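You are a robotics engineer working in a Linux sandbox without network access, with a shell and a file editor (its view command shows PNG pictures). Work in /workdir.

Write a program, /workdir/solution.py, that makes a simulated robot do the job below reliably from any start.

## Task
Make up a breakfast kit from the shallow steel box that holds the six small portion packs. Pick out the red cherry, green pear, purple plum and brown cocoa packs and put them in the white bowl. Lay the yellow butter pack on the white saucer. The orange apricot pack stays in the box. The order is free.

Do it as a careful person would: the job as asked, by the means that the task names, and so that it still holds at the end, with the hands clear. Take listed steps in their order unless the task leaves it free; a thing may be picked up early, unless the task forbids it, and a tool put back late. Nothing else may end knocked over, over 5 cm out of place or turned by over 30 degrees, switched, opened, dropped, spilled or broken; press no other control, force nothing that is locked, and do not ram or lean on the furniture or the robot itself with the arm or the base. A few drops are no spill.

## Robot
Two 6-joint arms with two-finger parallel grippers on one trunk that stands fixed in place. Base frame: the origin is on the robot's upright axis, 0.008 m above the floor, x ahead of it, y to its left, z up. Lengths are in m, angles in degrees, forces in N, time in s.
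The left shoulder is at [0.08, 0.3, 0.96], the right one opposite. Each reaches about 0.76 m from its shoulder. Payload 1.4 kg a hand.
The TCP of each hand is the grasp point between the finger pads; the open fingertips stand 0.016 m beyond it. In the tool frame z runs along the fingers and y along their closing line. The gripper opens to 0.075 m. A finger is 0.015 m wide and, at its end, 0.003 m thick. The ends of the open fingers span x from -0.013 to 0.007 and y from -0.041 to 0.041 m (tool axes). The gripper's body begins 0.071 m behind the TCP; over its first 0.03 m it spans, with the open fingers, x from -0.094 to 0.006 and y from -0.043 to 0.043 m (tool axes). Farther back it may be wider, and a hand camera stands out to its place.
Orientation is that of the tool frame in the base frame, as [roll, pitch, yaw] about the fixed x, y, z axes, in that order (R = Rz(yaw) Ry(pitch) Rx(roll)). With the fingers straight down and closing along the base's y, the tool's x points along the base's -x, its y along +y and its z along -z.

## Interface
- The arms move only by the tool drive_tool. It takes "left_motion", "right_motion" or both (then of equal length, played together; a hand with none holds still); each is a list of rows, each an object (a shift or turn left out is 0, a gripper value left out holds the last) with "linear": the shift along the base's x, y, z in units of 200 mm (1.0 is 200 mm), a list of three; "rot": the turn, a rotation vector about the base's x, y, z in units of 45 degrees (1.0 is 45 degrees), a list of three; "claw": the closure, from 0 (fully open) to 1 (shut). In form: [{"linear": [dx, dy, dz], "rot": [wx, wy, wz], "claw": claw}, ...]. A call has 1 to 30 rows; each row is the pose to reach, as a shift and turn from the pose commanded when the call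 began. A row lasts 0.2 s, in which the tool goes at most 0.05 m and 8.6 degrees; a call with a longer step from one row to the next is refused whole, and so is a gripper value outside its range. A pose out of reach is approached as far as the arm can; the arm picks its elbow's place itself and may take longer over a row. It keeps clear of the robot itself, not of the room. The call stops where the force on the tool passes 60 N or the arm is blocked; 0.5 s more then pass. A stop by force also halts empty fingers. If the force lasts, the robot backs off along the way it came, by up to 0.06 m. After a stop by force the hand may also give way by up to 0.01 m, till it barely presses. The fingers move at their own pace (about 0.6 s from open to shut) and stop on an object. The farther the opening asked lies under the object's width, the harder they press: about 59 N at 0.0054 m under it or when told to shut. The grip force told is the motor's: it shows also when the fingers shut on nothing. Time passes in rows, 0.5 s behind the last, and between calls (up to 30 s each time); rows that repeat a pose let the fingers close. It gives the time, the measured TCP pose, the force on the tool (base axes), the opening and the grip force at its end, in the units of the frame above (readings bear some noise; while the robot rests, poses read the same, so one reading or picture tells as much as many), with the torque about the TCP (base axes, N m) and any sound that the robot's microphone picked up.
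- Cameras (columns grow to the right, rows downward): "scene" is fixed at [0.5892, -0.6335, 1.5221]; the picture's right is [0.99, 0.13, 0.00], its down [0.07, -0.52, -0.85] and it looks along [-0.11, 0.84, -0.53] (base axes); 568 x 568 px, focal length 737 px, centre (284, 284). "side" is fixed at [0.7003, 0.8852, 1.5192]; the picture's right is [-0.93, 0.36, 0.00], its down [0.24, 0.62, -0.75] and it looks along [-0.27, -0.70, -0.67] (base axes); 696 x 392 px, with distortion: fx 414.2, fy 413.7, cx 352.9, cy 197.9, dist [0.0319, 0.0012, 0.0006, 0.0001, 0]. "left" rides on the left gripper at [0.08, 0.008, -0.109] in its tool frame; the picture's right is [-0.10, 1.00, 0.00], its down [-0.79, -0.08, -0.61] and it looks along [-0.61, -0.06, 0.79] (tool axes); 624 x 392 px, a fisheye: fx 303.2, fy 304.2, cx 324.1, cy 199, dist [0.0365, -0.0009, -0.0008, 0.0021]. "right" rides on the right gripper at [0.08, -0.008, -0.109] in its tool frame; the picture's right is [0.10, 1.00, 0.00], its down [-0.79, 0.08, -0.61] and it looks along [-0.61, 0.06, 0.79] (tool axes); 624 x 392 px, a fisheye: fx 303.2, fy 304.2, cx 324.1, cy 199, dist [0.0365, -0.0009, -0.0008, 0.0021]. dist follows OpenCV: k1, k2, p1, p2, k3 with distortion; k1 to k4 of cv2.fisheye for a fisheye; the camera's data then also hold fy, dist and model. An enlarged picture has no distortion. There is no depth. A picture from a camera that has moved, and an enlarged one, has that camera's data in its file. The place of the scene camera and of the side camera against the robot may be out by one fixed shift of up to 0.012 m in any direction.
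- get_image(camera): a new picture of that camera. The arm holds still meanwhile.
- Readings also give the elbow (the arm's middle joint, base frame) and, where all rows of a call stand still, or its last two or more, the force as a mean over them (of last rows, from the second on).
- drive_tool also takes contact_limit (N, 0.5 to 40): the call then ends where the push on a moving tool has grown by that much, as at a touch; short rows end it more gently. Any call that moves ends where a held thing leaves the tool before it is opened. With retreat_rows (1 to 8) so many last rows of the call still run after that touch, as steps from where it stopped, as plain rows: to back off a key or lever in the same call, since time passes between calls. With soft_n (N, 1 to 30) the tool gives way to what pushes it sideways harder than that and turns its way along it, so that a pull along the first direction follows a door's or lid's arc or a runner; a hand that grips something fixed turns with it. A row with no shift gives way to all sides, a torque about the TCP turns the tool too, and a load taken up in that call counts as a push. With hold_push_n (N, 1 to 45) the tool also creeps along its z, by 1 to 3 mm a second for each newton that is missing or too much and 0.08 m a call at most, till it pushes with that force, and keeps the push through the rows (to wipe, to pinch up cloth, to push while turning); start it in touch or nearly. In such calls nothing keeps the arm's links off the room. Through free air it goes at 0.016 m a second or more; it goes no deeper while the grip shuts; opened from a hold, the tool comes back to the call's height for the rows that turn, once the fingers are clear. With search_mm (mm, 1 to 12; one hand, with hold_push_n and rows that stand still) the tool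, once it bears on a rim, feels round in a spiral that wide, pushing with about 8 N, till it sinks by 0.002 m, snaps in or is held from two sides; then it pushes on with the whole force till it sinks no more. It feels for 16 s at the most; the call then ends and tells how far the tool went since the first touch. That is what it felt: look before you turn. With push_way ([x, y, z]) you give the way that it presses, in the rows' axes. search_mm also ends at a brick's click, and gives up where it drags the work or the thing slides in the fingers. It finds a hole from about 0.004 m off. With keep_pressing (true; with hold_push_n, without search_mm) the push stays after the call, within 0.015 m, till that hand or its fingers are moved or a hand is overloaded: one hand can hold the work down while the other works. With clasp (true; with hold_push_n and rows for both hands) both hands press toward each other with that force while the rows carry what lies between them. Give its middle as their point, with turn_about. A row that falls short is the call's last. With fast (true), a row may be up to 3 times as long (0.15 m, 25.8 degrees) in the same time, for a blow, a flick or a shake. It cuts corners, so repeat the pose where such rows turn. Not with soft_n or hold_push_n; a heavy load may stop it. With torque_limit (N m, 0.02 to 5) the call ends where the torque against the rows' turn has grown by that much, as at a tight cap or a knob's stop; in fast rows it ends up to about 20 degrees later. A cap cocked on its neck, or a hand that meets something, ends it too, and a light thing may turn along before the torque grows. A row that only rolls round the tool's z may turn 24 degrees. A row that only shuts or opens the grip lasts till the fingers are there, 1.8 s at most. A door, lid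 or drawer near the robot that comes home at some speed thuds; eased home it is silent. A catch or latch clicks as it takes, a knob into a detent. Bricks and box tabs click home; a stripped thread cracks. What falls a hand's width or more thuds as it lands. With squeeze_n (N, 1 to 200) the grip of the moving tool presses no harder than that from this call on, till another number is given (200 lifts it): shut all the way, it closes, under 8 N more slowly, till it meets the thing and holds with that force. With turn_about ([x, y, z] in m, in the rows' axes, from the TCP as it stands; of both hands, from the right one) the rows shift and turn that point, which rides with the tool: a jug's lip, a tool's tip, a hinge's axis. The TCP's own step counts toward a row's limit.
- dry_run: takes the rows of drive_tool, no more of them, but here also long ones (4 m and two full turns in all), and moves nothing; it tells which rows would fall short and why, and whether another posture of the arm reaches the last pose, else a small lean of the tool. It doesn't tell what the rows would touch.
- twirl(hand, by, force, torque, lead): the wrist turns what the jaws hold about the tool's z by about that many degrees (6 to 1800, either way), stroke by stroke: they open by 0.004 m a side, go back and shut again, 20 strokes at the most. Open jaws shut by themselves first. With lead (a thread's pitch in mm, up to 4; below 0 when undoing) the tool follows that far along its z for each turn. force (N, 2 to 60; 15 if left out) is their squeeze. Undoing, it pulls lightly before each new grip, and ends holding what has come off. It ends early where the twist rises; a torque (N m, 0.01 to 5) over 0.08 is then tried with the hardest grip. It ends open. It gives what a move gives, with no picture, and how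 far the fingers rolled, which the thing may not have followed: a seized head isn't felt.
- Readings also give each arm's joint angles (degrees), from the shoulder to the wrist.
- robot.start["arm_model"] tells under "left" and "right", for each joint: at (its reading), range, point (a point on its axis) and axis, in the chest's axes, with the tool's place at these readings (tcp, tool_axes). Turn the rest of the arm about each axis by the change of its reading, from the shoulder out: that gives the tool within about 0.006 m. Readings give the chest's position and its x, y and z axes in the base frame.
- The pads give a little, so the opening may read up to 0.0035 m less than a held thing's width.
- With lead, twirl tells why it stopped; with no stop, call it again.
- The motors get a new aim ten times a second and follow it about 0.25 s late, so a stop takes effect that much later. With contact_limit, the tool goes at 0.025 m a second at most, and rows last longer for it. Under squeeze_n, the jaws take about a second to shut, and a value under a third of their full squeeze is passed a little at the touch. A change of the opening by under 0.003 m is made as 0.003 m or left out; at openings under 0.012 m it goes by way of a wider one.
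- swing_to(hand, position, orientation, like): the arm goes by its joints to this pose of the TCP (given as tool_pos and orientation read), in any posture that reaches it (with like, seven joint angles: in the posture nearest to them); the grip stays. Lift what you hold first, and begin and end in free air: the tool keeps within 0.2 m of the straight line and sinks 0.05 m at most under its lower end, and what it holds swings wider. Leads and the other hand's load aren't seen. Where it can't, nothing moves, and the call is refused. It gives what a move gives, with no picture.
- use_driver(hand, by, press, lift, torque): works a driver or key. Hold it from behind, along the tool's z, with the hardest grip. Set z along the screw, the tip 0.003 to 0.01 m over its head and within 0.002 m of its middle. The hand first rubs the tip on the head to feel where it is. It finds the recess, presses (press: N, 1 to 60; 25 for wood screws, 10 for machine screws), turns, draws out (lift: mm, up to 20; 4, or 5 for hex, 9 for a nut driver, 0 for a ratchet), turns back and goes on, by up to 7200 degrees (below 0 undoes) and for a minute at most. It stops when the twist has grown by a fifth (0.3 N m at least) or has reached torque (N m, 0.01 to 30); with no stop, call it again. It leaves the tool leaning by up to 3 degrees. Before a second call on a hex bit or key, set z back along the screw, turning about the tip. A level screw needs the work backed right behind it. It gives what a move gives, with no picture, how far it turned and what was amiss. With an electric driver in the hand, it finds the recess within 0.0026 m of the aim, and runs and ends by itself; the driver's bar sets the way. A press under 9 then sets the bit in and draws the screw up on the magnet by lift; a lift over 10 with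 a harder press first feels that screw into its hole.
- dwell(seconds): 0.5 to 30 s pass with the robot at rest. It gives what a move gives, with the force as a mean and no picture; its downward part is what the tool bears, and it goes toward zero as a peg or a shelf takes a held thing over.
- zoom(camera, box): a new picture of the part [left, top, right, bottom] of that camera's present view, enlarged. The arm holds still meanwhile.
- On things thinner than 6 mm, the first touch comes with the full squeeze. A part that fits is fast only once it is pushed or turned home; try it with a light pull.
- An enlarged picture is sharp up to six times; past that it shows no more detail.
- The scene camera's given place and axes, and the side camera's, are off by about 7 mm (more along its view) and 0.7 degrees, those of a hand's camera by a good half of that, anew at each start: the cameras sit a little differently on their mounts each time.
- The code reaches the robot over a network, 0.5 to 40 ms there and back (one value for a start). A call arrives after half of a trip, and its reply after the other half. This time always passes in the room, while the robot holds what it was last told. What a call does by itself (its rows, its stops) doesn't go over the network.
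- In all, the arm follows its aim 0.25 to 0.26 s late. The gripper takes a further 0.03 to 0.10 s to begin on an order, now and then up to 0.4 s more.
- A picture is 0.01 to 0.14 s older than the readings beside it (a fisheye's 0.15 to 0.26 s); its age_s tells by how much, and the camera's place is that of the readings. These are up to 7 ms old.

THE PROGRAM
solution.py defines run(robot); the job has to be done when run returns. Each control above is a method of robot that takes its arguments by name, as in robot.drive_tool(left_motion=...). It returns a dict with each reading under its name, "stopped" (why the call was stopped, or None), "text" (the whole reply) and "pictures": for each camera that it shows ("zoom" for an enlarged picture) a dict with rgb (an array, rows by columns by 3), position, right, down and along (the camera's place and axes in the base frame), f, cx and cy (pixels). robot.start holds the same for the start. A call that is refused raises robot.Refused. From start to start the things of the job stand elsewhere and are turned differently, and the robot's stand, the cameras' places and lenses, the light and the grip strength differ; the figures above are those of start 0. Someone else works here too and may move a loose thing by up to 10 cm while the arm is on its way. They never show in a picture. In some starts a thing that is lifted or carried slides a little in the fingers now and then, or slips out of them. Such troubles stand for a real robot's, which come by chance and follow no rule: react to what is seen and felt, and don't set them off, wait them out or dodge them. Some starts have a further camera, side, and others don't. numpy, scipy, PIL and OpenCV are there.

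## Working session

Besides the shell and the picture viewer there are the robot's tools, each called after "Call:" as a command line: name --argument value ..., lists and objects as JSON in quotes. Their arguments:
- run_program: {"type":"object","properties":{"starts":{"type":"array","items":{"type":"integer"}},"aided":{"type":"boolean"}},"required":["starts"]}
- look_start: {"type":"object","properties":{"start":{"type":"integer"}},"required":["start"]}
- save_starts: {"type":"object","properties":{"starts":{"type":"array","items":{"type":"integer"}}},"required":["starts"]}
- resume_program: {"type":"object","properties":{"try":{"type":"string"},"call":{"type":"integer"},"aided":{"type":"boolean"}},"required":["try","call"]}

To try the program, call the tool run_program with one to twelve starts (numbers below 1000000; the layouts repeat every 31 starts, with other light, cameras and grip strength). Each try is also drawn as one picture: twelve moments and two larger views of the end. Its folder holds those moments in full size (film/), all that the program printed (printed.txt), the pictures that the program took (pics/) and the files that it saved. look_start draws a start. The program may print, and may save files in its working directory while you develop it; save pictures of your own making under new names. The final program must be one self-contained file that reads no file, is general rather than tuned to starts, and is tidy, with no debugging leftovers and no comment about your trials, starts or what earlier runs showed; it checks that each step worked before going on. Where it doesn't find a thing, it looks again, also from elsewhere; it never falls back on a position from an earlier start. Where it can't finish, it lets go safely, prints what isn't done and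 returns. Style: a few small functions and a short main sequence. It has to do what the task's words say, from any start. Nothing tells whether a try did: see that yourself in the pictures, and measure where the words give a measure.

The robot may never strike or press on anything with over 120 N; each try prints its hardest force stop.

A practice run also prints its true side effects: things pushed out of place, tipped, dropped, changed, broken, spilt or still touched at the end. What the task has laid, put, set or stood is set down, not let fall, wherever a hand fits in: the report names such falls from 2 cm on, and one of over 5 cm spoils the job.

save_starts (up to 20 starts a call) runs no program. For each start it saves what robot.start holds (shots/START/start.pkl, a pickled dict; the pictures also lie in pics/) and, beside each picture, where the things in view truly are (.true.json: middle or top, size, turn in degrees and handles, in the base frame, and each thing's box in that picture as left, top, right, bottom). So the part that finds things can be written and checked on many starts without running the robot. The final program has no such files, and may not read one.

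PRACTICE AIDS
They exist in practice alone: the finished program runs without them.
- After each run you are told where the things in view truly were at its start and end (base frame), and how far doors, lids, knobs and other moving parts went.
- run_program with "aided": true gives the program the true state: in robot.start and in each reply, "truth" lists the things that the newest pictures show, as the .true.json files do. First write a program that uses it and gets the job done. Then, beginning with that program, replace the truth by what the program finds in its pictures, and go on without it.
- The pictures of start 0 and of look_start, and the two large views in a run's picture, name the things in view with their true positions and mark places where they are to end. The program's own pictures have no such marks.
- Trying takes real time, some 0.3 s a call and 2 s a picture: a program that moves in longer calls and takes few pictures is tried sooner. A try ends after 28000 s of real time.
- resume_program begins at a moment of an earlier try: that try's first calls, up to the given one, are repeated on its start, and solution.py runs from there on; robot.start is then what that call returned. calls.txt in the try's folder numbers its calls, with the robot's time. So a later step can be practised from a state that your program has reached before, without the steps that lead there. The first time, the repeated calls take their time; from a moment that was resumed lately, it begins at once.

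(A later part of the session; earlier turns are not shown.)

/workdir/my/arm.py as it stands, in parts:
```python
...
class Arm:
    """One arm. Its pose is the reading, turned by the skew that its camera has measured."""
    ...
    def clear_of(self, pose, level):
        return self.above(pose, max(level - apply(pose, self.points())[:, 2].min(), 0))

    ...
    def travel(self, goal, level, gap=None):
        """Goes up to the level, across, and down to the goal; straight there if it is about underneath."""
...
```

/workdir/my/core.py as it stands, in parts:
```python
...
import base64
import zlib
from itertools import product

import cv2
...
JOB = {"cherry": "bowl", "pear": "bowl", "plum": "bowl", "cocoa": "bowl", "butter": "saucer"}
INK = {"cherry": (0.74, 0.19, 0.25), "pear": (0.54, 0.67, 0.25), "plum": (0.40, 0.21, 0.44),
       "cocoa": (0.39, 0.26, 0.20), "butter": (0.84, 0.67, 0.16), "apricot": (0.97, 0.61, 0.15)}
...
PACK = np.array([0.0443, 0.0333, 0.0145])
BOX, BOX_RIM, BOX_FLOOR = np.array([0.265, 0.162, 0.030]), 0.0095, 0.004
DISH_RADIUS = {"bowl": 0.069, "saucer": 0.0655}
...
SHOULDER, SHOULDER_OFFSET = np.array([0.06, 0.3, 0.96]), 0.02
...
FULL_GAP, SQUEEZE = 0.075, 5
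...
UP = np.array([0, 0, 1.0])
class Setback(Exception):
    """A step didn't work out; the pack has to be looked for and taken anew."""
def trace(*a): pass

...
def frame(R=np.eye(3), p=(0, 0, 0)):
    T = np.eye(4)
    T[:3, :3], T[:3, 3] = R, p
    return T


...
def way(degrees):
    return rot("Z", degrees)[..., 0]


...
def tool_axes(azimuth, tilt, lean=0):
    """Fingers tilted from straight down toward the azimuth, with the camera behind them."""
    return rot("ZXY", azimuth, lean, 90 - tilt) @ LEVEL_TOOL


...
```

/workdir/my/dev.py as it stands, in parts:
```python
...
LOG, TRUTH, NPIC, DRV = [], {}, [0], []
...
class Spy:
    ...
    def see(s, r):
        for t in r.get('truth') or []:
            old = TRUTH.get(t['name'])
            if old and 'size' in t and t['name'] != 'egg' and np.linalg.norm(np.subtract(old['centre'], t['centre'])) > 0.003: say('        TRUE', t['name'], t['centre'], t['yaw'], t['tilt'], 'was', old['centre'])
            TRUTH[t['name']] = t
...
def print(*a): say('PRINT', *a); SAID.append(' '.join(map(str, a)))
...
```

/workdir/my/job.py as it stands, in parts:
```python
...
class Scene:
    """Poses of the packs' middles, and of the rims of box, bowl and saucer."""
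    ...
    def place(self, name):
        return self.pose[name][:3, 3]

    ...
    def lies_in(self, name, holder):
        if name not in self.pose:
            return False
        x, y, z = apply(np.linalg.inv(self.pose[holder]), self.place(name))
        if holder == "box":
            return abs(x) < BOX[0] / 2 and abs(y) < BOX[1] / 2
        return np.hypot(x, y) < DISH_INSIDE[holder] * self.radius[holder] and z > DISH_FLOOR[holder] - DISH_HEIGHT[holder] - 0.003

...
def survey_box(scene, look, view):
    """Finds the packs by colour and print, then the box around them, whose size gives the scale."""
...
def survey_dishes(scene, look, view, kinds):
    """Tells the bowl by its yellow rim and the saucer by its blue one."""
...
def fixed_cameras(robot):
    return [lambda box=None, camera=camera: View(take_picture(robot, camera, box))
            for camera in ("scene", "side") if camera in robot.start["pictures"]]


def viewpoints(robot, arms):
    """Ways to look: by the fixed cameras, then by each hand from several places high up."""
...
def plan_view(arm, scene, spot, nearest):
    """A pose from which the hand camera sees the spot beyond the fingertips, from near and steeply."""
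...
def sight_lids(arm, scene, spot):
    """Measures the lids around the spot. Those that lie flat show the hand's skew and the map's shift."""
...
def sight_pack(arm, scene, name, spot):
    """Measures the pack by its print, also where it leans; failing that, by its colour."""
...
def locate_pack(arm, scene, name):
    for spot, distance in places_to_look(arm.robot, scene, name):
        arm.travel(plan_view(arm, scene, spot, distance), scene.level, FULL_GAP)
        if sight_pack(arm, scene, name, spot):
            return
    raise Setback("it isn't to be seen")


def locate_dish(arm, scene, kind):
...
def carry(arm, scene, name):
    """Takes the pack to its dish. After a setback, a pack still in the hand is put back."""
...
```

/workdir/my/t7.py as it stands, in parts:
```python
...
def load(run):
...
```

```bash
cd /workdir && cat my/arm.py my/dev.py my/b.sh my/build.py my/tr.sh
```

```text
# ---------------------------------------------------------------- the arm

class Arm:
    """One arm. Its pose is the reading, turned by the skew that its camera has measured."""

    def __init__(self, robot, hand):
        self.robot, self.hand, self.reading = robot, hand, robot.start
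        self.shoulder = SHOULDER * [1, 1 if hand == "left" else -1, 1]
        self.skew, self.mount, self.mount_clarity = np.eye(3), np.zeros(3), 0.4
        self.home, self.lead, self.load = self.pose, np.zeros(6), None

    @property
    def pose(self):
        R = rot("xyz", *self.reading[self.hand + "_orientation"])
        return frame(self.skew @ R, self.reading[self.hand + "_tool_pos"])

    @property
    def gap(self):
        return self.reading[self.hand + "_grip_width"]

    def points(self):
        return np.r_[hand_points(self.gap), np.zeros((0, 3)) if self.load is None else self.load]

    def joints(self, R, p):
        """Joint angles for tool poses, and the span from shoulder to wrist that they need."""
        R = self.skew.T @ R
        wrist = p - R @ WRIST_TO_TCP - self.shoulder
        M = rot("Z", -heading(wrist)) @ R @ LEVEL_TOOL.T
        pitch = np.arctan2(-M[..., 2, 0], M[..., 0, 0])
        yaw, roll = np.arcsin(M[..., 1, 0].clip(-1, 1)), np.arctan2(-M[..., 1, 2], M[..., 1, 1])
        upper, fore, last = LINKS
        z = np.hypot(wrist[..., 0], wrist[..., 1]) - SHOULDER_OFFSET - 1j * wrist[..., 2] - last * np.exp(1j * pitch)
        elbow = np.arccos(((abs(z) ** 2 - upper ** 2 - fore ** 2) / (2 * upper * fore)).clip(-1, 1))
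        lift = np.angle(z) - np.angle(upper + fore * np.exp(1j * elbow))
        bend = pitch - lift - elbow - np.radians(FOREARM_BEND)
        return np.stack([heading(wrist), *np.degrees([lift, elbow, bend, yaw, roll])], -1), abs(z)

    def angles(self, pose):
        return self.joints(pose[:3, :3], pose[:3, 3])[0]

    def pose_at(self, q):
        pitches = np.cumsum(q[1:4]) + [0, 0, FOREARM_BEND]
        z = SHOULDER_OFFSET + LINKS @ np.exp(1j * np.radians(pitches))
        R = rot("Z", q[0]) @ rot("YZX", pitches[2], q[4], q[5]) @ LEVEL_TOOL
        return frame(self.skew @ R, self.shoulder + way(q[0]) * z.real - UP * z.imag + R @ WRIST_TO_TCP)

    def strain(self, R, p):
        """A cost for tool poses: 0 within easy reach, infinite out of reach."""
        q, span = self.joints(R, p)
        possible = (np.abs(q[..., [0, 3, 4, 5]]) < [100, 82, 75, 110]).all(-1) & (span < LONGEST_SPAN)
        return np.where(possible, np.maximum(span - 0.495, 0) / 0.016, np.inf)

    def above(self, pose, height):
        """The pose raised by that much, and drawn in as far as the reach demands."""
        R, p = pose[:3, :3], pose[:3, 3] + height * UP
        for _ in range(3):
            q, span = self.joints(R, p)
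            p = p - way(q[0]) * max(span - LONGEST_SPAN, 0)
        return frame(R, p)

    def clear_of(self, pose, level):
        return self.above(pose, max(level - apply(pose, self.points())[:, 2].min(), 0))

    def path(self, start, goal):
        steps = int(max(np.linalg.norm(goal[:3, 3] - start[:3, 3]) / 0.025,
                        np.linalg.norm(rotvec(goal[:3, :3] @ start[:3, :3].T)) / 4)) + 2
        return [self.pose_at(q) for q in np.linspace(self.angles(start), self.angles(goal), steps + 1)[1:]]

    def drive(self, poses, gap=None):
        """Plays the poses from the measured one on; each joint is led by the dead band of its friction."""
        for first in range(0, len(poses), 29):
            q, lead_before, rows = self.angles(self.pose), self.lead, []
            aim = self.pose_at(q + self.lead)
            for pose in poses[first:first + 29]:
                q, step = self.angles(pose), self.angles(pose) - q
                self.lead = (self.lead + 10 * step).clip(-DEAD_BAND, DEAD_BAND)
                T = self.pose_at(q + self.lead)
                rows.append({"linear": ((T[:3, 3] - aim[:3, 3]) / 0.2).tolist(),
                             "rot": (rotvec(T[:3, :3] @ aim[:3, :3].T) @ self.skew / 45).tolist(),
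                             **({} if gap is None else {"claw": float(1 - min(gap / FULL_GAP, 1))})})
            self.reading = self.robot.drive_tool(**{self.hand + "_motion": rows + rows[-1:]}, squeeze_n=SQUEEZE)
            miss = q - self.angles(self.pose)
            trace("drive", self, pose, miss, self.lead - lead_before)
            if self.reading["stopped"]:
                self.lead = np.zeros(6)
                raise Setback(self.reading["stopped"])

    def move(self, goal, gap=None):
        self.drive(self.path(self.pose, goal), gap)

    def travel(self, goal, level, gap=None):
        """Goes up to the level, across, and down to the goal; straight there if it is about underneath."""
        offset = goal - self.pose
        if np.linalg.norm(offset[:2, 3]) < max(0.012, -offset[2, 3] / 2) and np.abs(offset[:3, :3]).max() < 0.15:
            return self.move(goal, gap)
        if apply(self.pose, self.points())[:, 2].min() < level - 0.008:
            self.move(self.clear_of(self.pose, level))
        over = self.clear_of(goal, level)
        self.drive([self.clear_of(T, level) for T in self.path(self.pose, over)], gap)
        if over[2, 3] > goal[2, 3]:
            self.move(goal)

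    def set_gap(self, gap):
        self.drive([self.pose] * 7, gap)

    def look(self, box=None):
        picture = take_picture(self.robot, self.hand, box)
        tool = self.pose
        about_tcp = frame(self.skew, tool[:3, 3] - self.skew @ tool[:3, 3])
        if self.mount_clarity < 0.85 and self.load is None and box == AT_FINGERTIPS:
            clarity, mount = mount_error(View(picture, about_tcp), tool, self.gap)
            trace("mount", clarity, mount * 1000)
            if clarity > self.mount_clarity:
                self.mount_clarity, self.mount = clarity, mount
        return View(picture, frame(p=tool[:3, :3] @ self.mount) @ about_tcp)


def take_picture(robot, camera, box=None):
    if box is None:
        return robot.get_image(camera=camera)["pictures"][camera]
    return robot.zoom(camera=camera, box=box)["pictures"]["zoom"]


# ---- development harness
import pickle, traceback, time
np.set_printoptions(precision=3, suppress=True, linewidth=250)
LOG, TRUTH, NPIC, DRV = [], {}, [0], []
def _f(x):
    if isinstance(x, dict): return ' '.join(f'{k}={_f(v)}' for k, v in x.items())
    if isinstance(x, (float, np.floating)): return f'{x:.3g}'
    return str(x)
def _err(scene, n):
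    key = {'box': 'fruit pan', 'bowl': 'cereal bowl', 'saucer': 'saucer'}.get(n, n + ' portion')
    if key not in TRUTH: return f'{n[:3]} {scene.place(n)}'
    t = TRUTH[key]; c = np.array(t['centre'])
    if n not in INK: c[2] = t['foot_top_z'][1]
    return f'{n[:3]} {np.round((scene.place(n) - c) * 1000).astype(int)}'
OUT = []
def say(*a): OUT.append(' '.join(_f(x) for x in a))
def trace(tag, *a):
    if tag == 'drive':
        arm, T, miss, dl = a; o = ''; DRV.append((T, arm.pose, miss, dl)); r = arm.reading; P = arm.pose
        say(f'#{NPIC[0]} to', T[:3, 3], 'tilt', np.degrees(np.arccos(-T[2, 2])), 'err', np.round((P[:3, 3] - T[:3, 3]) * 1000, 1), 'Fz', r[arm.hand + '_wrist_force'][2], 'gap', arm.gap, o, r['stopped'] or '', [f'{k}:{v}' for k, v in r.items() if 'reach' in k or 'sound' in k or 'hear' in k] or '')
    elif tag == 'survey':
        s = a[0]; say('survey scale', s.scale, s.radius, *[_err(s, n) for n in s.pose])
    elif tag == 'packs':
        arm, s, names = a; say(f'  #{NPIC[0]} packs skew', np.round(rotvec(arm.skew), 1), *[_err(s, n) for n in names + ['box']])
    elif tag == 'dish': say(f'  #{NPIC[0]} dish', _err(a[0], a[1]), *a[2:])
    elif tag == 'lid':
        if a[1] > 0.55: say('      lid', *a)
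    else: say('  ', tag, *a)
class Spy:
    def __init__(s, robot): s.robot = robot; s.start = robot.start; s.Refused = robot.Refused; s.see(robot.start)
    def see(s, r):
        for t in r.get('truth') or []:
            old = TRUTH.get(t['name'])
            if old and 'size' in t and t['name'] != 'egg' and np.linalg.norm(np.subtract(old['centre'], t['centre'])) > 0.003: say('        TRUE', t['name'], t['centre'], t['yaw'], t['tilt'], 'was', old['centre'])
            TRUTH[t['name']] = t
    def __getattr__(s, k):
        def call(**kw):
            r = getattr(s.robot, k)(**kw); NPIC[0] += 1; s.see(r); return r
        return call
_look = Arm.look
def look(self, box=None):
    v = _look(self, box)
    LOG.append(dict(n=NPIC[0], lens={k: x for k, x in v.lens.items() if k != 'rgb'}, pose=v.pose, tool=self.pose, gap=self.gap, truth=dict(TRUTH), scene=pickle.loads(pickle.dumps(SC[0].__dict__)) if SC else None))
    return v
Arm.look = look
SC = []
_init = Scene.__init__
def init(self): _init(self); SC[:] = [self]
Scene.__init__ = init
_run, _print = run, print
def print(*a): say('PRINT', *a); SAID.append(' '.join(map(str, a)))
SAID = []
def run(robot):
    t = time.process_time(); LOG.clear(); DRV.clear(); TRUTH.clear(); OUT.clear(); NPIC[0] = 0
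    try: _run(Spy(robot))
    except Exception: print(traceback.format_exc()[-900:])
    _print('; '.join(dict.fromkeys(x[:60] for x in SAID[:-1]))[:400], len(SAID), SAID[-1:]); SAID.clear()
    open('trace.txt', 'w').write('\n'.join(OUT) + '\n'); pickle.dump(LOG, open('log.pkl', 'wb')); pickle.dump(DRV, open('drv.pkl', 'wb'))
cd /workdir; python3 my/build.py my/lib.py core.py arm.py job.py && python3 my/build.py solution.py core.py arm.py job.py dev.py && python3 -c "import solution"
import sys,textwrap
p=open('/workdir/my/labels.txt').read()
P='\n'.join(f'    "{l}"' for l in textwrap.wrap(p,105))
s=''.join(open('/workdir/my/'+f).read() for f in sys.argv[2:]).replace('@PRINT@',P)
open(sys.argv[1],'w').write(s)
#!/bin/bash
grep -v '  lid \|  rim \|  view ' /workdir/runs/$1/trace.txt | sed 's/ portion//; s/  */ /g' | cut -c1-${4:-170} | sed -n "${2:-1},${3:-1000}p"
```

```bash
cd /workdir && cat my/job.py
```

```text
# ---------------------------------------------------------------- the map

class Scene:
    """Poses of the packs' middles, and of the rims of box, bowl and saucer."""

    def __init__(self):
        self.pose, self.size, self.radius = {}, {}, {}
        self.scale, self.untouched = 1.0, set(INK)

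    @property
    def counter(self):
        return self.pose["box"][2, 3] - BOX[2]

    @property
    def level(self):
        return self.counter + TRAVEL_HEIGHT

    def place(self, name):
        return self.pose[name][:3, 3]

    def lid(self, name):
        return self.pose[name] @ frame(p=UP * PACK[2] / 2)

    def note(self, name, pose):
        """Notes a pack with its axes renamed, so that z is the one that points up most."""
        order = np.roll(range(3), 2 - np.abs(pose[2, :3]).argmax())
        R = pose[:3, order] * ([1, 1, 1] if pose[2, order[2]] > 0 else [1, -1, -1])
        self.pose[name], self.size[name] = frame(R, pose[:3, 3]), (PACK * [self.scale, self.scale, 1])[order]

    def note_lid(self, name, lid):
        self.note(name, lid @ frame(p=-UP * PACK[2] / 2))

    def heights(self, points, skip=None):
        """The height of what lies under each point."""
        def outside(name, size):
            local = (points - self.place(name)) @ levelled(self.pose[name])[:3, :2]
            return np.maximum(np.abs(local[..., 0]) - size[0] / 2, np.abs(local[..., 1]) - size[1] / 2)

        top = np.interp(outside("box", BOX), [-BOX_RIM - 0.005, -BOX_RIM - 0.001, 0.002, 0.003],
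                        [BOX_FLOOR, BOX[2], BOX[2], 0])
        for kind, r in self.radius.items():
            x, y, z = np.moveaxis(points - self.place(kind), -1, 0)
            out, wall = np.hypot(x, y), [DISH_FLAT[kind] * r, r]
            over = out < np.interp(z, [-DISH_HEIGHT[kind], 0], wall) + 0.009
            top = np.maximum(top, over * np.interp(out, wall, [DISH_FLOOR[kind], DISH_HEIGHT[kind]]))
        top += self.counter
        for name, size in self.size.items():
            if name != skip:
                normal = self.pose[name][:3, 2]
                face = points[..., 2] + ((self.place(name) - points) @ normal + size[2] / 2) / normal[2]
                top = np.maximum(top, face - 5 * outside(name, size).clip(0))
        return top

    def floors(self, eye, point, name):
        """The heights at which a pack may rest that is seen at the point."""
        for kind, r in self.radius.items():
            if np.linalg.norm(along_ray(eye, point, self.place(kind)[2]) - self.place(kind)) < r:
                return self.counter + DISH_FLOOR[kind] + np.arange(4) * PACK[2] / 2
        return [self.heights(along_ray(eye, point, self.counter + PACK[2] / 2), name)]

    def lies_in(self, name, holder):
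        if name not in self.pose:
            return False
        x, y, z = apply(np.linalg.inv(self.pose[holder]), self.place(name))
        if holder == "box":
            return abs(x) < BOX[0] / 2 and abs(y) < BOX[1] / 2
        return np.hypot(x, y) < DISH_INSIDE[holder] * self.radius[holder] and z > DISH_FLOOR[holder] - DISH_HEIGHT[holder] - 0.003

    def follow(self, lids):
        """Moves the box and its packs as far as the lids agree that they have moved."""
        old = {n: self.lid(n) for n in lids if n in self.size}
        shifts = {n: lids[n][:3, 3] - old[n][:3, 3] for n in old}
        moves = [levelled(lids[n]) @ np.linalg.inv(levelled(old[n])) for n in old]
        groups = [[n for n in old if np.linalg.norm(apply(move, old[n][:3, 3]) - lids[n][:3, 3]) < 0.008]
                  for move in moves]
        group = max(groups, key=lambda g: len(g) - np.linalg.norm(shifts[g[0]]), default=[])
        if len(group) > 1 or any(np.linalg.norm(shifts[n]) < 0.012 for n in group):
            R = rot("Z", heading(sum(lids[n][:3, :3] @ old[n][0, :3] for n in group)))
            move = frame(R, np.mean([lids[n][:3, 3] - R @ old[n][:3, 3] for n in group], 0))
            trace("follow", group, heading(R[:, 0]), (apply(move, self.place("box")) - self.place("box")) * 1000)
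            for name in ["box", *self.size]:
                if name == "box" or self.lies_in(name, "box") or name in self.untouched:
                    self.pose[name] = move @ self.pose[name]
            for kind in self.radius:
                self.pose[kind][2, 3] = self.counter + DISH_HEIGHT[kind]


def enlarge(look, view, spot, radius):
    box = view.box_around(spot, radius)
    return look(box) if min(box[2] - box[0], box[3] - box[1]) > 12 else view


def survey_box(scene, look, view):
    """Finds the packs by colour and print, then the box around them, whose size gives the scale."""
    for spot in colour_spots(view, "pear", np.array([0.3, 0, SHOULDER[2] - 0.1]), 0.75, 5):
        close = enlarge(look, view, spot, 0.19)
        lids = find_lids(close, lid_guesses(close, frame(p=spot), 0.17, 1.0), 1.0)
        if len(lids) < 3:
            continue
        middle = np.median([lid[:3, 3] for lid in lids.values()], 0)
        rim, yaws = middle + UP * (BOX[2] - BOX_FLOOR - PACK[2]), np.arange(0, 180, 1.5)
        for _ in range(2):
            match, box = max((fit_box(close, rim, yaw) for yaw in yaws), key=lambda fit: fit[0])
            yaws = heading(box[:3, 0]) + np.arange(-1.5, 1.6, 0.25)
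        trace("box", match, box[:3, 3], list(lids))
        if match > 0.25:
            scene.pose["box"], height = box, box[2, 3] - BOX[2] + BOX_FLOOR + PACK[2]
            scene.scale = (height - close.eye[2]) / (middle[2] - close.eye[2])
            for name, lid in lids.items():
                scene.note_lid(name, frame(levelled(lid)[:3, :3], along_ray(close.eye, lid[:3, 3], height)))
            return


def survey_dishes(scene, look, view, kinds):
    """Tells the bowl by its yellow rim and the saucer by its blue one."""
    centre, kinds = scene.place("box"), set(kinds)
    for spot in find_circles(view, centre, 0.5, np.arange(0.058, 0.081, 0.003), 6):
        if kinds and (rim := fit_rim(enlarge(look, view, spot, 0.1), spot, 0.068)):
            middle, radius, warmth = rim
            kind = "bowl" if warmth > 0 else "saucer"
            middle = along_ray(view.eye, middle, scene.counter + DISH_HEIGHT[kind])
            radius *= (middle[2] - view.eye[2]) / (centre[2] - view.eye[2])
            if kind in kinds and abs(warmth) > 0.12 and abs(radius / DISH_RADIUS[kind] - 1) < 0.15:
                scene.pose[kind], scene.radius[kind] = frame(p=middle), radius
                kinds.remove(kind)
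    return not kinds


def fixed_cameras(robot):
    return [lambda box=None, camera=camera: View(take_picture(robot, camera, box))
            for camera in ("scene", "side") if camera in robot.start["pictures"]]


def viewpoints(robot, arms):
    """Ways to look: by the fixed cameras, then by each hand from several places high up."""
    yield from fixed_cameras(robot)
    for arm in arms:
        for azimuth in (0, 25, -25):
            pose = frame(tool_axes(azimuth, 25), arm.shoulder + 0.38 * way(azimuth) + 0.08 * UP)
            arm.travel(pose, SHOULDER[2])
            yield arm.look
    yield from fixed_cameras(robot)


def survey(robot, arms):
    scene = Scene()
    for look in viewpoints(robot, arms):
        view = look()
        if "box" not in scene.pose:
            survey_box(scene, look, view)
        if "box" in scene.pose and survey_dishes(scene, look, view, set(DISH_RADIUS) - set(scene.radius)):
            break
    trace("survey", scene)
    return scene


# ---------------------------------------------------------------- planning

def posed(R, p, points):
    return points @ np.swapaxes(R, -1, -2) + p[:, None]


def plan_view(arm, scene, spot, nearest):
    """A pose from which the hand camera sees the spot beyond the fingertips, from near and steeply."""
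    slope, distance = combinations(np.arange(37.5, 81, 2.5), np.arange(nearest, 0.6, 0.01))
    azimuth = heading(spot - arm.shoulder)
    R = tool_axes(azimuth, slope - 6 - np.degrees(0.055 / distance))
    p = spot - distance[:, None] * tool_axes(azimuth, slope)[..., 2] - R @ HAND_CAMERA
    too_low = posed(R, p, arm.points())[..., 2].min(1) < scene.level
    best = (0.2 * arm.strain(R, p) + 50 * too_low + ((slope - 35) / 17) ** 2 + 8 * distance).argmin()
    trace("view", slope[best], distance[best])
    return arm.above(frame(R[best], p[best]), 0)


def plan_grasp(arm, scene, name, wanted_tilt):
    """The tool pose and the opening that take the pack with the least risk."""
    side, swivel, lean, tilt, back, bias, room = combinations(
        range(4), [0, -20, 20], [0, -10, 10], np.arange(10, 56, 2.5), [0, 0.12, 0.24, -0.2],
        [0, -0.002, 0.002], [0.007, 0.005, 0.003])
    size, azimuth = scene.size[name], heading(scene.pose[name][:3, 0]) + 90 * side
    length, width = size[side % 2], size[1 - side % 2]
    gap = width + 2 * room + 0.0005 * np.abs(swivel)
    R = tool_axes(azimuth + swivel, tilt, lean)
    tip = scene.place(name) - (back * length + 0.005)[:, None] * way(azimuth) + bias[:, None] * R[..., 1]
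    p = tip - R @ FINGERTIP + UP * (np.abs(R[:, 2, 1]) * gap / 2 + 0.0005 - size[2] / 2)[:, None]
    cost = (arm.strain(R, p) + tilt / 30 + (np.maximum(wanted_tilt - tilt, 0) / 20) ** 2 + 3 * np.abs(back)
            + 150 * (0.007 - room + np.abs(bias)) + np.abs(swivel) / 15 + np.abs(lean) / 8)
    best = (np.inf,)
    for part in np.array_split(np.argsort(cost), 40):
        if cost[part[0]] >= best[0]:
            break
        shut = hand_points(0)
        points = posed(R[part], p[part], shut + (hand_points(1) - shut) * gap[part, None, None])
        hit = (scene.heights(points, name) - points[..., 2]).max(1).clip(0)
        best = min(best, *zip(cost[part] + 300 * hit, hit, part))
    if best[0] == np.inf or best[1] > 0.008:
        raise Setback("the fingers can't get at it")
    i = best[2]
    trace("grasp", name, best[0], dict(hit=best[1] * 1000, side=side[i], sw=swivel[i], lean=lean[i], tilt=tilt[i], back=back[i], bias=bias[i] * 1000, room=room[i] * 1000, span=arm.joints(R[i], p[i])[1]))
    return frame(R[i], p[i]), gap[i], width[i]


def plan_release(arm, scene, name, held):
    """The tool pose that sets the held pack down lowest and flattest in its dish."""
    kind = JOB[name]
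    others = sum(scene.lies_in(n, kind) for n in scene.size if n != name)
    outward = heading(scene.place(kind) - arm.shoulder)
    azimuth, tilt, lean, nearer = combinations(outward + np.arange(-30, 31, 15), np.arange(10, 71, 2.5),
                                               [0, -10, 10], np.arange(0, 0.036, 0.007))
    R = tool_axes(azimuth, tilt, lean)
    aside = (kind == "bowl") * 0.017 * (-1) ** others * way(azimuth + 90)
    p = scene.place(kind) + 0.1 * UP + aside - nearer[:, None] * way(outward) - R @ held[:3, 3]
    pack = apply(held, block(scene.size[name]))
    points = posed(R, p, np.r_[pack, hand_points(arm.gap + 0.008)])
    rise = scene.heights(points, name) - points[..., 2]
    pack_rests, hand_is_clear = rise[:, :len(pack)].max(1), rise[:, len(pack):].max(1) + 0.002
    p[:, 2] += np.maximum(pack_rests - 0.004, hand_is_clear)
    fall, slant = (hand_is_clear - pack_rests).clip(0), np.degrees(np.arccos((R @ held[:3, 2])[:, 2].clip(-1, 1)))
    height = p[:, 2] + (R @ held[:3, 3])[:, 2] - scene.counter
    cost = (arm.strain(R, p) + 100 * fall + 60 * height + (slant / 25) ** 2 + 40 * nearer
            + np.abs(azimuth - outward) / 100 + np.abs(lean) / 30)
    i = cost.argmin()
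    if cost[i] == np.inf:
        raise Setback(f"the {kind} is out of reach")
    trace("release", name, cost[i], dict(az=azimuth[i] - outward, tilt=tilt[i], lean=lean[i], near=nearer[i] * 1000, fall=fall[i] * 1000, slant=slant[i], height=height[i] * 1000, span=arm.joints(R[i], p[i])[1]))
    return frame(R[i], p[i])


def tilt_to_reach(arm, spot):
    tilt = np.arange(10, 71, 2.5)
    strain = arm.strain(tool_axes(heading(spot - arm.shoulder), tilt), spot)
    return tilt[(strain.clip(0, 100) + tilt / 10 - (strain == np.inf) * tilt / 5).argmin()]


# ---------------------------------------------------------------- the steps

def sight_lids(arm, scene, spot):
    """Measures the lids around the spot. Those that lie flat show the hand's skew and the map's shift."""
    view = arm.look(AT_FINGERTIPS)
    known = [(0.6, n, scene.lid(n)) for n in scene.size if view.shows(scene.place(n))]
    guesses = lid_guesses(view, frame(p=spot + UP * PACK[2] / 2), 0.15, scene.scale)
    lids = find_lids(view, [*guesses, *known], scene.scale)
    flat = [n for n in lids if n in scene.untouched and lids[n][2, 2] > 0.98]
    if flat:
        R, tcp = turn(np.degrees(np.cross(np.median([lids[n][:3, 2] for n in flat], 0), UP))), arm.pose[:3, 3]
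        fix = frame(R, tcp - R @ tcp)
        arm.skew, view.pose, lids = R @ arm.skew, fix @ view.pose, {n: fix @ lid for n, lid in lids.items()}
        scene.follow({n: lids[n] for n in flat})
    for name, lid in lids.items():
        scene.note_lid(name, lid)
    trace("packs", arm, scene, list(lids))
    return view, lids


def sight_pack(arm, scene, name, spot):
    """Measures the pack by its print, also where it leans; failing that, by its colour."""
    view, lids = sight_lids(arm, scene, spot)
    if name in lids:
        return True
    for patch in sorted(colour_spots(view, name, spot, 0.11, 2), key=lambda patch: np.linalg.norm(patch - spot)):
        planes = [frame(turn(slope * way(axis)), patch) for slope in (30, 60, 90) for axis in range(0, 360, 45)]
        facing = [T for T in planes if T[:3, 2] @ (view.eye - patch) > 0.3 * np.linalg.norm(view.eye - patch)]
        leaning = find_lids(view, [g for T in facing for g in lid_guesses(view, T, 0.02, scene.scale) if g[1] == name],
                            scene.scale)
        if name in leaning:
            scene.note_lid(name, leaning[name])
        elif (pose := fit_body(view, name, patch, scene.floors(view.eye, patch, name))) is not None:
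            scene.note(name, pose)
        else:
            continue
        scene.untouched.discard(name)
        trace("packs", arm, scene, [name])
        return True
    return False


def sight_dish(arm, scene, kind):
    """Measures the dish by its rim. A flat view isn't trusted to tell small changes of distance."""
    view, radius = arm.look(), scene.radius[kind]
    for spot in find_circles(view, scene.place(kind), 0.12, radius * np.array([0.94, 0.98, 1.02]), 3):
        rim = fit_rim(view, spot, radius)
        if rim and abs(rim[1] / radius - 1) < 0.12:
            shift, ray = rim[0] - scene.place(kind), rim[0] - view.eye
            if slope_of(ray) > 62:
                shift -= np.clip(shift @ way(heading(ray)), -0.03, 0.03) * way(heading(ray))
            for name in [n for n in scene.size if scene.lies_in(n, kind)] + [kind]:
                scene.pose[name] = frame(p=shift) @ scene.pose[name]
            trace("dish", scene, kind, shift * 1000, rim[1] / radius, rim[2], slope_of(ray))
            return True
    trace("no dish", kind)
    return False


def places_to_look(robot, scene, name):
    """Where the pack should be, then wherever the fixed cameras show its colour, then all around."""
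    spot = scene.place(name if name in scene.pose else "box").copy()
    yield from ((spot, 0.2), (spot, 0.3))
    for look in fixed_cameras(robot):
        yield from ((patch, 0.22) for patch in colour_spots(look(), name, spot, 0.25, 2))
    yield from ((scene.place(holder), 0.28) for holder in ("box", "bowl", "saucer"))


def locate_pack(arm, scene, name):
    for spot, distance in places_to_look(arm.robot, scene, name):
        arm.travel(plan_view(arm, scene, spot, distance), scene.level, FULL_GAP)
        if sight_pack(arm, scene, name, spot):
            return
    raise Setback("it isn't to be seen")


def locate_dish(arm, scene, kind):
    for distance in (0.2, 0.3):
        arm.travel(plan_view(arm, scene, scene.place(kind), distance), scene.level)
        if sight_dish(arm, scene, kind):
            return
    if not any(survey_dishes(scene, look, look(), [kind]) for look in fixed_cameras(arm.robot)):
        raise Setback(f"the {kind} isn't to be seen")


def approach(arm, scene, name):
    """Hovers over the pack, as low as lets the camera see it, and looks again; gives the grasp."""
    wanted_tilt = min(tilt_to_reach(arm, scene.place(JOB[name]) * [1, 1, 0] + UP * (scene.counter + 0.025)), 48)
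    for _ in range(3):
        grasp, gap, width = plan_grasp(arm, scene, name, wanted_tilt)
        height = np.interp(slope_of(grasp[:3, 2]), [20, 36], [0.035, 0.08]) if scene.lies_in(name, "box") else 0.08
        arm.travel(arm.above(grasp, height), scene.level, gap)
        expected = levelled(scene.pose[name])
        readable = name in sight_lids(arm, scene, scene.place(name))[1]
        if not readable:
            trace("unread", name)
            locate_pack(arm, scene, name)
        change = levelled(scene.pose[name]) @ np.linalg.inv(expected)
        if np.linalg.norm(scene.place(name) - expected[:3, 3]) < 0.015:
            if readable and abs(heading(change[:3, 0])) < 10:
                return arm.above(change @ grasp, 0), gap, width
            return plan_grasp(arm, scene, name, wanted_tilt)
    raise Setback("it doesn't lie still")


def way_in(scene, name):
    """From where the fingers come to the pack: from above, or slantwise under the bowl's flare."""
    offset = (scene.place(name) - scene.place("bowl")) * [1, 1, 0]
    if scene.lies_in(name, "bowl") or np.linalg.norm(offset) > scene.radius["bowl"] + 0.03:
        return frame(p=0.022 * UP)
    return frame(p=0.06 * UP + 0.04 * way(heading(offset)))


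def pick(arm, scene, name, grasp, gap, width):
    """Closes the fingers on the pack; gives its pose in the hand."""
    scene.untouched.discard(name)
    entry = arm.above(way_in(scene, name) @ grasp, 0)
    arm.travel(entry, scene.level, gap)
    arm.move(grasp)
    blocked = arm.pose[2, 3] > grasp[2, 3] + 0.008
    if not blocked:
        arm.set_gap(0)
    if blocked or abs(arm.gap - width) > 0.005:
        arm.set_gap(gap)
        arm.move(entry)
        raise Setback("the fingers didn't get hold of it")
    held = np.linalg.inv(arm.pose) @ scene.pose[name]
    held[1, 3] = 0
    arm.load = apply(held, block(scene.size[name]))
    return held, entry


def lower_into_dish(arm, scene, name, held):
    """Carries the pack low, looks whether the dish still stands there, and sets the pack down."""
    kind = JOB[name]
    level = scene.counter + max(DISH_HEIGHT[kind], BOX[2]) + CLEARANCE
    for _ in range(3):
        expected = scene.place(kind)
        arm.travel(arm.clear_of(plan_release(arm, scene, name, held), level), level)
        if not sight_dish(arm, scene, kind):
            locate_dish(arm, scene, kind)
        if np.linalg.norm(scene.place(kind) - expected) < 0.015:
            break
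    release = plan_release(arm, scene, name, held)
    arm.travel(arm.above(release, 0.02), level)
    arm.move(release)


def let_go(arm, scene, name, held):
    """Opens the fingers and lifts them clear; notes where the pack should now be."""
    pose, arm.load = arm.pose @ held, None
    pose[2, 3] = min(pose[2, 3], scene.heights(pose[:3, 3], name) + 0.015)
    scene.pose[name] = pose
    arm.set_gap(arm.gap + 0.009)
    arm.move(arm.above(arm.pose, 0.03))


def carry(arm, scene, name):
    """Takes the pack to its dish. After a setback, a pack still in the hand is put back."""
    grasp, gap, width = approach(arm, scene, name)
    held, entry = pick(arm, scene, name, grasp, gap, width)
    try:
        arm.move(entry)
        lower_into_dish(arm, scene, name, held)
    except Setback:
        arm.set_gap(0)
        if arm.gap > width / 2:
            arm.travel(entry, scene.level)
            arm.move(arm.above(grasp, 0.003))
        raise
    finally:
        let_go(arm, scene, name, held)


def serve(arm, scene, name):
    """Tries till the pack has been set down in its dish; one that falls on the way is taken up again."""
    for _ in range(4):
        try:
            locate_dish(arm, scene, JOB[name])
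            locate_pack(arm, scene, name)
            carry(arm, scene, name)
            locate_dish(arm, scene, JOB[name])
            if not sight_pack(arm, scene, name, scene.place(name)): trace("hidden", name)
            if scene.lies_in(name, JOB[name]):
                return
        except (Setback, arm.robot.Refused) as setback:
            print(f"{name}: {setback}")


def check_box(arm, scene):
    middle = scene.place("box") - UP * (BOX[2] - BOX_FLOOR - PACK[2] / 2)
    arm.travel(plan_view(arm, scene, middle, 0.28), scene.level, FULL_GAP)
    sight_lids(arm, scene, middle)


def misplaced(scene):
    return [name for name in INK if not scene.lies_in(name, JOB.get(name, "box"))]


def run(robot):
    arms = [Arm(robot, "left"), Arm(robot, "right")]
    scene = survey(robot, arms)
    arm = min(arms, key=lambda a: np.linalg.norm(a.shoulder - scene.place("box")))
    check_box(arm, scene)
    for _ in range(2):
        if to_do := [name for name in JOB if name in misplaced(scene)]:
            for name in to_do:
                serve(arm, scene, name)
            check_box(arm, scene)
    arm.travel(arm.clear_of(arm.home, scene.level + 0.03), scene.level + 0.03)
    print("not done:" if misplaced(scene) else "done", *misplaced(scene))
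```

```bash
cd /workdir && ls runs/011_start30; grep -n "PRINT" runs/011_start30/trace.txt; my/tr.sh 011_start30 | grep -n PRINT
```

```text
calls.txt
drv.pkl
film.png
log.pkl
printed.txt
solution.py
trace.txt
60:PRINT cherry: the fingers didn't get hold of it
315:PRINT butter: the fingers didn't get hold of it
365:PRINT done
25:PRINT cherry: the fingers didn't get hold of it
200:PRINT butter: the fingers didn't get hold of it
238:PRINT done
```

```bash
cd /workdir && my/tr.sh 011_start30 175 225 230
```

```text
#112 to [ 0.704 -0.051 0.906] tilt 62.5 err [1.7 3.6 4.5] Fz 1.5 gap 0.033 
 TRUE cocoa [0.719, -0.052, 0.891] -159 36 was [0.718, -0.047, 0.902]
#113 to [ 0.706 -0.047 0.91 ] tilt 63.3 err [ 0.9 0.4 -0.5] Fz 1.6 gap 0.0418 
#114 to [ 0.707 -0.047 0.94 ] tilt 63.8 err [-1.8 -0.6 -1.8] Fz -1.4 gap 0.0418 
#115 to [ 0.702 -0.049 0.979] tilt 63.2 err [ 0.3 0.2 -3.4] Fz -0.9 gap 0.0418 
#116 to [ 0.558 -0.097 1.082] tilt 43 err [-2.1 -0.8 13. ] Fz -5.1 gap 0.0418 
 #117 dish bow [10 10 -2] [-6.612 15.245 0. ] 1.05 0.0322 56.6
 #118 packs skew [-0.2 -0.9 -0. ] plu [4 6 6] box [ 2 -4 -1]
 body cocoa -17.4 0.488 [ 0.729 -0.035 0.882] [88.737 17.651 17.651]
 body cocoa -142 0.191 [0.677 0.003 0.882] [87.752 23.513 23.513]
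 hidden cocoa
#119 to [ 0.458 -0.444 0.955] tilt 16.5 err [ 1. -0.8 -7.2] Fz 1.2 gap 0.0418 
 #120 dish sau [ 1 -1 -2] [-2.412 1.294 0. ] 0.976 -0.307 37.6
#121 to [ 0.603 -0.212 0.987] tilt 32.3 err [2.5 2.4 0.8] Fz -3.5 gap 0.0748 
 follow ['butter'] 0.634 [ 3.304 4.612 -1.675]
 #122 packs skew [-0.3 0.4 -0. ] but [ 3 5 -2] box [ 5 0 -2]
 grasp butter 2.75 hit=0 side=2 sw=0 lean=10 tilt=45 back=0 bias=0 room=7 span=0.493
#123 to [ 0.665 -0.191 0.956] tilt 45.9 err [-1.6 -0.5 -3.7] Fz 0.5 gap 0.0469 
#124 to [ 0.666 -0.191 0.953] tilt 45.9 err [3.4 0.6 5.1] Fz 2.4 gap 0.0469 
 follow ['butter'] -0.311 [-0.343 -5.155 1.295]
 #125 packs skew [ 0.2 -0.4 -0. ] but [ 3 -1 0] box [ 5 -5 -1]
#126 to [ 0.673 -0.194 0.897] tilt 45.9 err [ -5.1 -2.5 -16.7] Fz -0.5 gap 0.0469 
#127 to [ 0.673 -0.194 0.875] tilt 45.9 err [1.2 1.8 9.1] Fz 0.4 gap 0.0469 
#128 to [ 0.675 -0.192 0.884] tilt 46.4 err [0. 0. 0.] Fz 0.3 gap 0.0469 
#129 to [ 0.673 -0.194 0.897] tilt 45.9 err [ 1.8 -0.9 3.4] Fz -0.4 gap 0.0469 
PRINT butter: the fingers didn't get hold of it
#130 to [ 0.666 -0.197 0.956] tilt 46.5 err [ 0.4 -0.8 15.2] Fz -4.3 gap 0.0469 
#131 to [ 0.455 -0.443 0.955] tilt 16.5 err [ -3.1 0.7 -14.7] Fz 0 gap 0.0469 
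 #132 dish sau [-1 1 -2] [-2.182 1.655 0. ] 0.969 -0.31 39.4
#133 to [ 0.452 -0.442 0.953] tilt 15.2 err [ 3. -1.3 4. ] Fz -0.3 gap 0.0469 
#134 to [ 0.605 -0.212 0.987] tilt 32.3 err [ 0.8 3.5 -3.4] Fz -4.3 gap 0.0748 
 #135 packs skew [ 0.2 -0.4 -0. ] but [6 6 0] box [ 5 -5 -1]
 grasp butter 2.83 hit=0 side=3 sw=0 lean=-10 tilt=47.5 back=0 bias=0 room=7 span=0.493
#136 to [ 0.67 -0.203 0.957] tilt 48.3 err [ 0.3 -2.8 0.9] Fz -2.9 gap 0.0575 
#137 to [ 0.671 -0.203 0.955] tilt 48.3 err [-1.2 1.2 0.4] Fz -2 gap 0.0575 
 #138 packs skew [ 0.2 -0.4 -0. ] but [6 4 4] box [ 5 -5 -1]
#139 to [ 0.679 -0.204 0.901] tilt 48.3 err [ -1.8 -0.6 -10.4] Fz 0.6 gap 0.0575 
#140 to [ 0.679 -0.204 0.879] tilt 48.3 err [-0.1 -0.4 3.6] Fz 0 gap 0.0575 
#141 to [ 0.678 -0.205 0.883] tilt 48.2 err [ 0.6 -0.1 2.7] Fz -0.4 gap 0.0432 
 TRUE butter [0.684, -0.2, 0.881] 143 1 was [0.684, -0.199, 0.863]
#142 to [ 0.679 -0.204 0.901] tilt 48.3 err [0.7 1.3 1.1] Fz -0.5 gap 0.0432 
 release butter 1.08 az=0 tilt=47.5 lean=0 near=0 fall=0 slant=8.93 height=15.8 span=0.285
 TRUE butter [0.685, -0.2, 0.91] 143 1 was [0.684, -0.2, 0.881]
#143 to [ 0.679 -0.203 0.93 ] tilt 48.3 err [0.5 0.4 1.3] Fz -1.9 gap 0.0432 
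 TRUE butter [0.463, -0.442, 0.913] 69 9 was [0.685, -0.2, 0.91]
#144 to [ 0.459 -0.443 0.933] tilt 47.5 err [-2.2 0.5 -0.1] Fz -0.5 gap 0.0432 
 #145 dish sau [-2 -3 -2] [-1.402 -4.12 0. ] 1 -0.11 63.4
 release butter 1.08 az=0 tilt=47.5 lean=0 near=0 fall=0 slant=8.93 height=15.8 span=0.285
 TRUE butter [0.464, -0.447, 0.884] 68 9 was [0.463, -0.442, 0.913]
#146 to [ 0.458 -0.447 0.906] tilt 47.5 err [-0.2 -0.1 -2.8] Fz 1.4 gap 0.0432 
 TRUE butter [0.466, -0.448, 0.871] 68 8 was [0.464, -0.447, 0.884]
```

```bash
cd /workdir && cat > my/t25.py <<'E'
import pickle,glob,sys,numpy as np
np.set_printoptions(precision=2,suppress=True,linewidth=200)
DB=np.array([0.2, 0.8, 0.5, 0.35, 0.25, 0.3])
for f in sorted(glob.glob('runs/%s*/drv.pkl'%(sys.argv[1] if len(sys.argv)>1 else '01'))):
    D=pickle.load(open(f,'rb'))
    miss=np.array([d[2] for d in D]); dl=np.array([d[3] for d in D]); ez=np.array([(d[1]-d[0])[2,3] for d in D])*1000
    k=[];s=[]
    for j in range(6):
        m=np.abs(dl[:,j])>DB[j]
        r=miss[m,j]/dl[m,j]
        k.append(np.median(r)); s.append(np.percentile(r,85)-np.percentile(r,15))
    print(f.split('/')[1],len(D),'k',np.array(k),'spread',np.array(s),'ez rms %.1f max %.1f'%(ez.std(),np.abs(ez).max()))
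E
python3 my/t25.py 0; sed -n 1,6p runs/011_start30/calls.txt | cut -c1-400
```

```text
009_start1 104 k [-0.21 -0.01 -0.17 -0.12 -0.32 -0.26] spread [0.67 0.6  1.52 1.65 0.76 0.46] ez rms 3.8 max 15.0
009_start19 137 k [-0.3  -0.18 -0.64 -0.16 -0.18 -0.3 ] spread [0.68 0.75 2.08 2.13 0.86 0.92] ez rms 4.5 max 18.9
009_start26 210 k [-0.18 -0.01 -0.39 -0.02 -0.11 -0.17] spread [0.55 0.42 1.46 1.48 0.84 0.51] ez rms 6.0 max 36.4
009_start30 156 k [-0.11 -0.09 -0.31 -0.11  0.49 -0.09] spread [0.56 0.42 1.5  1.58 0.92 0.71] ez rms 2.1 max 6.7
010_start1 158 k [-0.14 -0.01 -0.45 -0.03 -0.06 -0.16] spread [1.03 0.75 2.27 3.05 1.33 0.85] ez rms 3.7 max 13.3
010_start19 85 k [-0.33 -0.05  0.05  0.15 -0.2  -0.13] spread [0.52 0.66 3.35 3.07 0.67 0.58] ez rms 6.1 max 27.3
010_start26 312 k [-0.26 -0.02 -0.52  0.22 -0.66 -0.34] spread [0.57 0.48 1.25 1.67 1.09 0.55] ez rms 4.1 max 13.1
010_start30 123 k [-0.26 -0.01 -0.71 -0.38 -0.3  -0.34] spread [0.65 0.6  2.36 2.03 0.93 0.56] ez rms 4.6 max 14.9
011_start1 94 k [-0.24 -0.   -0.45 -0.32 -0.2  -0.23] spread [0.53 0.64 2.44 1.88 1.01 0.6 ] ez rms 4.6 max 22.8
011_start12 85 k [-0.25  0.04 -0.35 -0.24 -0.08 -0.33] spread [0.62 0.77 2.08 2.62 0.75 0.28] ez rms 5.1 max 14.6
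011_start26 84 k [-0.36  0.02 -0.1  -0.31 -0.29 -0.26] spread [0.43 0.53 1.99 2.16 0.94 0.46] ez rms 4.0 max 13.6
011_start30 109 k [-0.27 -0.02 -0.71 -0.49 -0.04 -0.29] spread [0.54 0.68 1.76 1.88 0.63 0.74] ez rms 5.0 max 16.7
011_start7 84 k [-0.36 -0.02 -0.25 -0.12 -0.4  -0.34] spread [0.35 0.57 1.66 1.91 0.71 0.56] ez rms 4.8 max 24.2
1 0.0 s get_image
2 0.2 s zoom
3 2.4 s zoom
4 2.5 s zoom
5 4.0 s drive_tool
6 6.4 s drive_tool
```

```bash
cd /workdir && python3 - <<'E'
import re
s=open('my/job.py').read()
old=s[s.index('def viewpoints(robot, arms):'):s.index('# ---------------------------------------------------------------- planning')]
new='''def viewpoints(robot, arms):
    """Ways to look: by the fixed cameras, then by each hand from several places high up."""
    yield from fixed_cameras(robot)
    for arm in arms:
        for azimuth in (0, 25, -25):
            pose = frame(tool_axes(azimuth, 25), arm.shoulder + 0.38 * way(azimuth) + 0.08 * UP)
            arm.travel(pose, SHOULDER[2])
            yield arm.look
        yield from fixed_cameras(robot)
        arm.withdraw()


def survey(robot, arms, scene):
    for look in viewpoints(robot, arms):
        view = look()
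        if "box" not in scene.pose:
            survey_box(scene, look, view)
        if "box" in scene.pose and survey_dishes(scene, look, view, set(DISH_RADIUS) - set(scene.radius)):
            trace("survey", scene)
            return
    raise Setback("can't find the " + ", ".join(n for n in ("box", *DISH_RADIUS) if n not in scene.pose))


'''
s=s.replace(old,new)
old=s[s.index('def serve(arm, scene, name):'):]
new='''@contextmanager
def attempt(robot, what):
    """Reports a setback and goes on."""
    try:
        yield
    except (Setback, robot.Refused) as setback:
        print(f"{what}: {setback}")


def serve(arm, scene, name):
    """Tries till the pack has been set down in its dish; one that falls on the way is taken up again."""
    for _ in range(4):
        with attempt(arm.robot, name):
            locate_dish(arm, scene, JOB[name])
            locate_pack(arm, scene, name)
            carry(arm, scene, name)
            locate_dish(arm, scene, JOB[name])
            seen = sight_pack(arm, scene, name, scene.place(name))
            trace("seen" if seen else "hidden", name)
            if scene.lies_in(name, JOB[name]):
                return


def check_box(arm, scene):
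    middle = scene.place("box") - UP * (BOX[2] - BOX_FLOOR - PACK[2] / 2)
    with attempt(arm.robot, "box"):
        arm.travel(plan_view(arm, scene, middle, 0.28), scene.level, FULL_GAP)
        sight_lids(arm, scene, middle)


def misplaced(scene):
    return [name for name in INK if not scene.lies_in(name, JOB.get(name, "box"))]


def make_kit(arm, scene):
    check_box(arm, scene)
    for _ in range(2):
        if to_do := [name for name in JOB if name in misplaced(scene)]:
            for name in to_do:
                serve(arm, scene, name)
            check_box(arm, scene)


def run(robot):
    arms, scene = [Arm(robot, "left"), Arm(robot, "right")], Scene()
    with attempt(robot, "stopped"):
        survey(robot, arms, scene)
        nearer, other = sorted(arms, key=lambda arm: np.linalg.norm(arm.shoulder - scene.place("box")))
        other.withdraw()
        make_kit(nearer, scene)
    for arm in arms:
        with attempt(robot, arm.hand + " arm"):
            arm.withdraw()
    faults = [f"the {name} pack isn't known to be in the {JOB.get(name, 'box')}" for name in misplaced(scene)]
    print("not done: " + "; ".join(faults) if faults else "done")
'''
s=s.replace(old,new)
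s=s.replace('''        if name not in self.pose:
            return False''','''        if name not in self.pose or holder not in self.pose:
            return False''')
open('my/job.py','w').write(s)
s=open('my/core.py').read()
s=s.replace('import zlib\n','import zlib\nfrom contextlib import contextmanager\n')
open('my/core.py','w').write(s)
s=open('my/arm.py').read()
s=s.replace('''    def set_gap(self, gap):''','''    def withdraw(self):
        if np.linalg.norm((self.pose - self.home)[:2, 3]) > 0.02:
            self.travel(self.clear_of(self.home, SHOULDER[2]), SHOULDER[2])

    def set_gap(self, gap):''')
open('my/arm.py','w').write(s)
s=open('my/dev.py').read()
s=s.replace("r = getattr(s.robot, k)(**kw); NPIC[0] += 1; s.see(r); return r","r = getattr(s.robot, k)(**kw); NPIC[0] += 1; s.see(r)\n            if k == 'drive_tool': RAW.append((NPIC[0], kw, {a: b for a, b in r.items() if a not in ('pictures', 'truth')}))\n            return r")
s=s.replace("LOG, TRUTH, NPIC, DRV = [], {}, [0], []","LOG, TRUTH, NPIC, DRV, RAW = [], {}, [0], [], []")
s=s.replace("NPIC[0] = 0\n","NPIC[0] = 0; RAW[:] = [(0, {}, {a: b for a, b in robot.start.items() if a not in ('pictures', 'truth')})]\n")
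s=s.replace("pickle.dump(DRV, open('drv.pkl', 'wb'))","pickle.dump(DRV, open('drv.pkl', 'wb')); pickle.dump(RAW, open('raw.pkl', 'wb'))")
open('my/dev.py','w').write(s)
E
sh my/b.sh && echo ok
```

```text
ok
```

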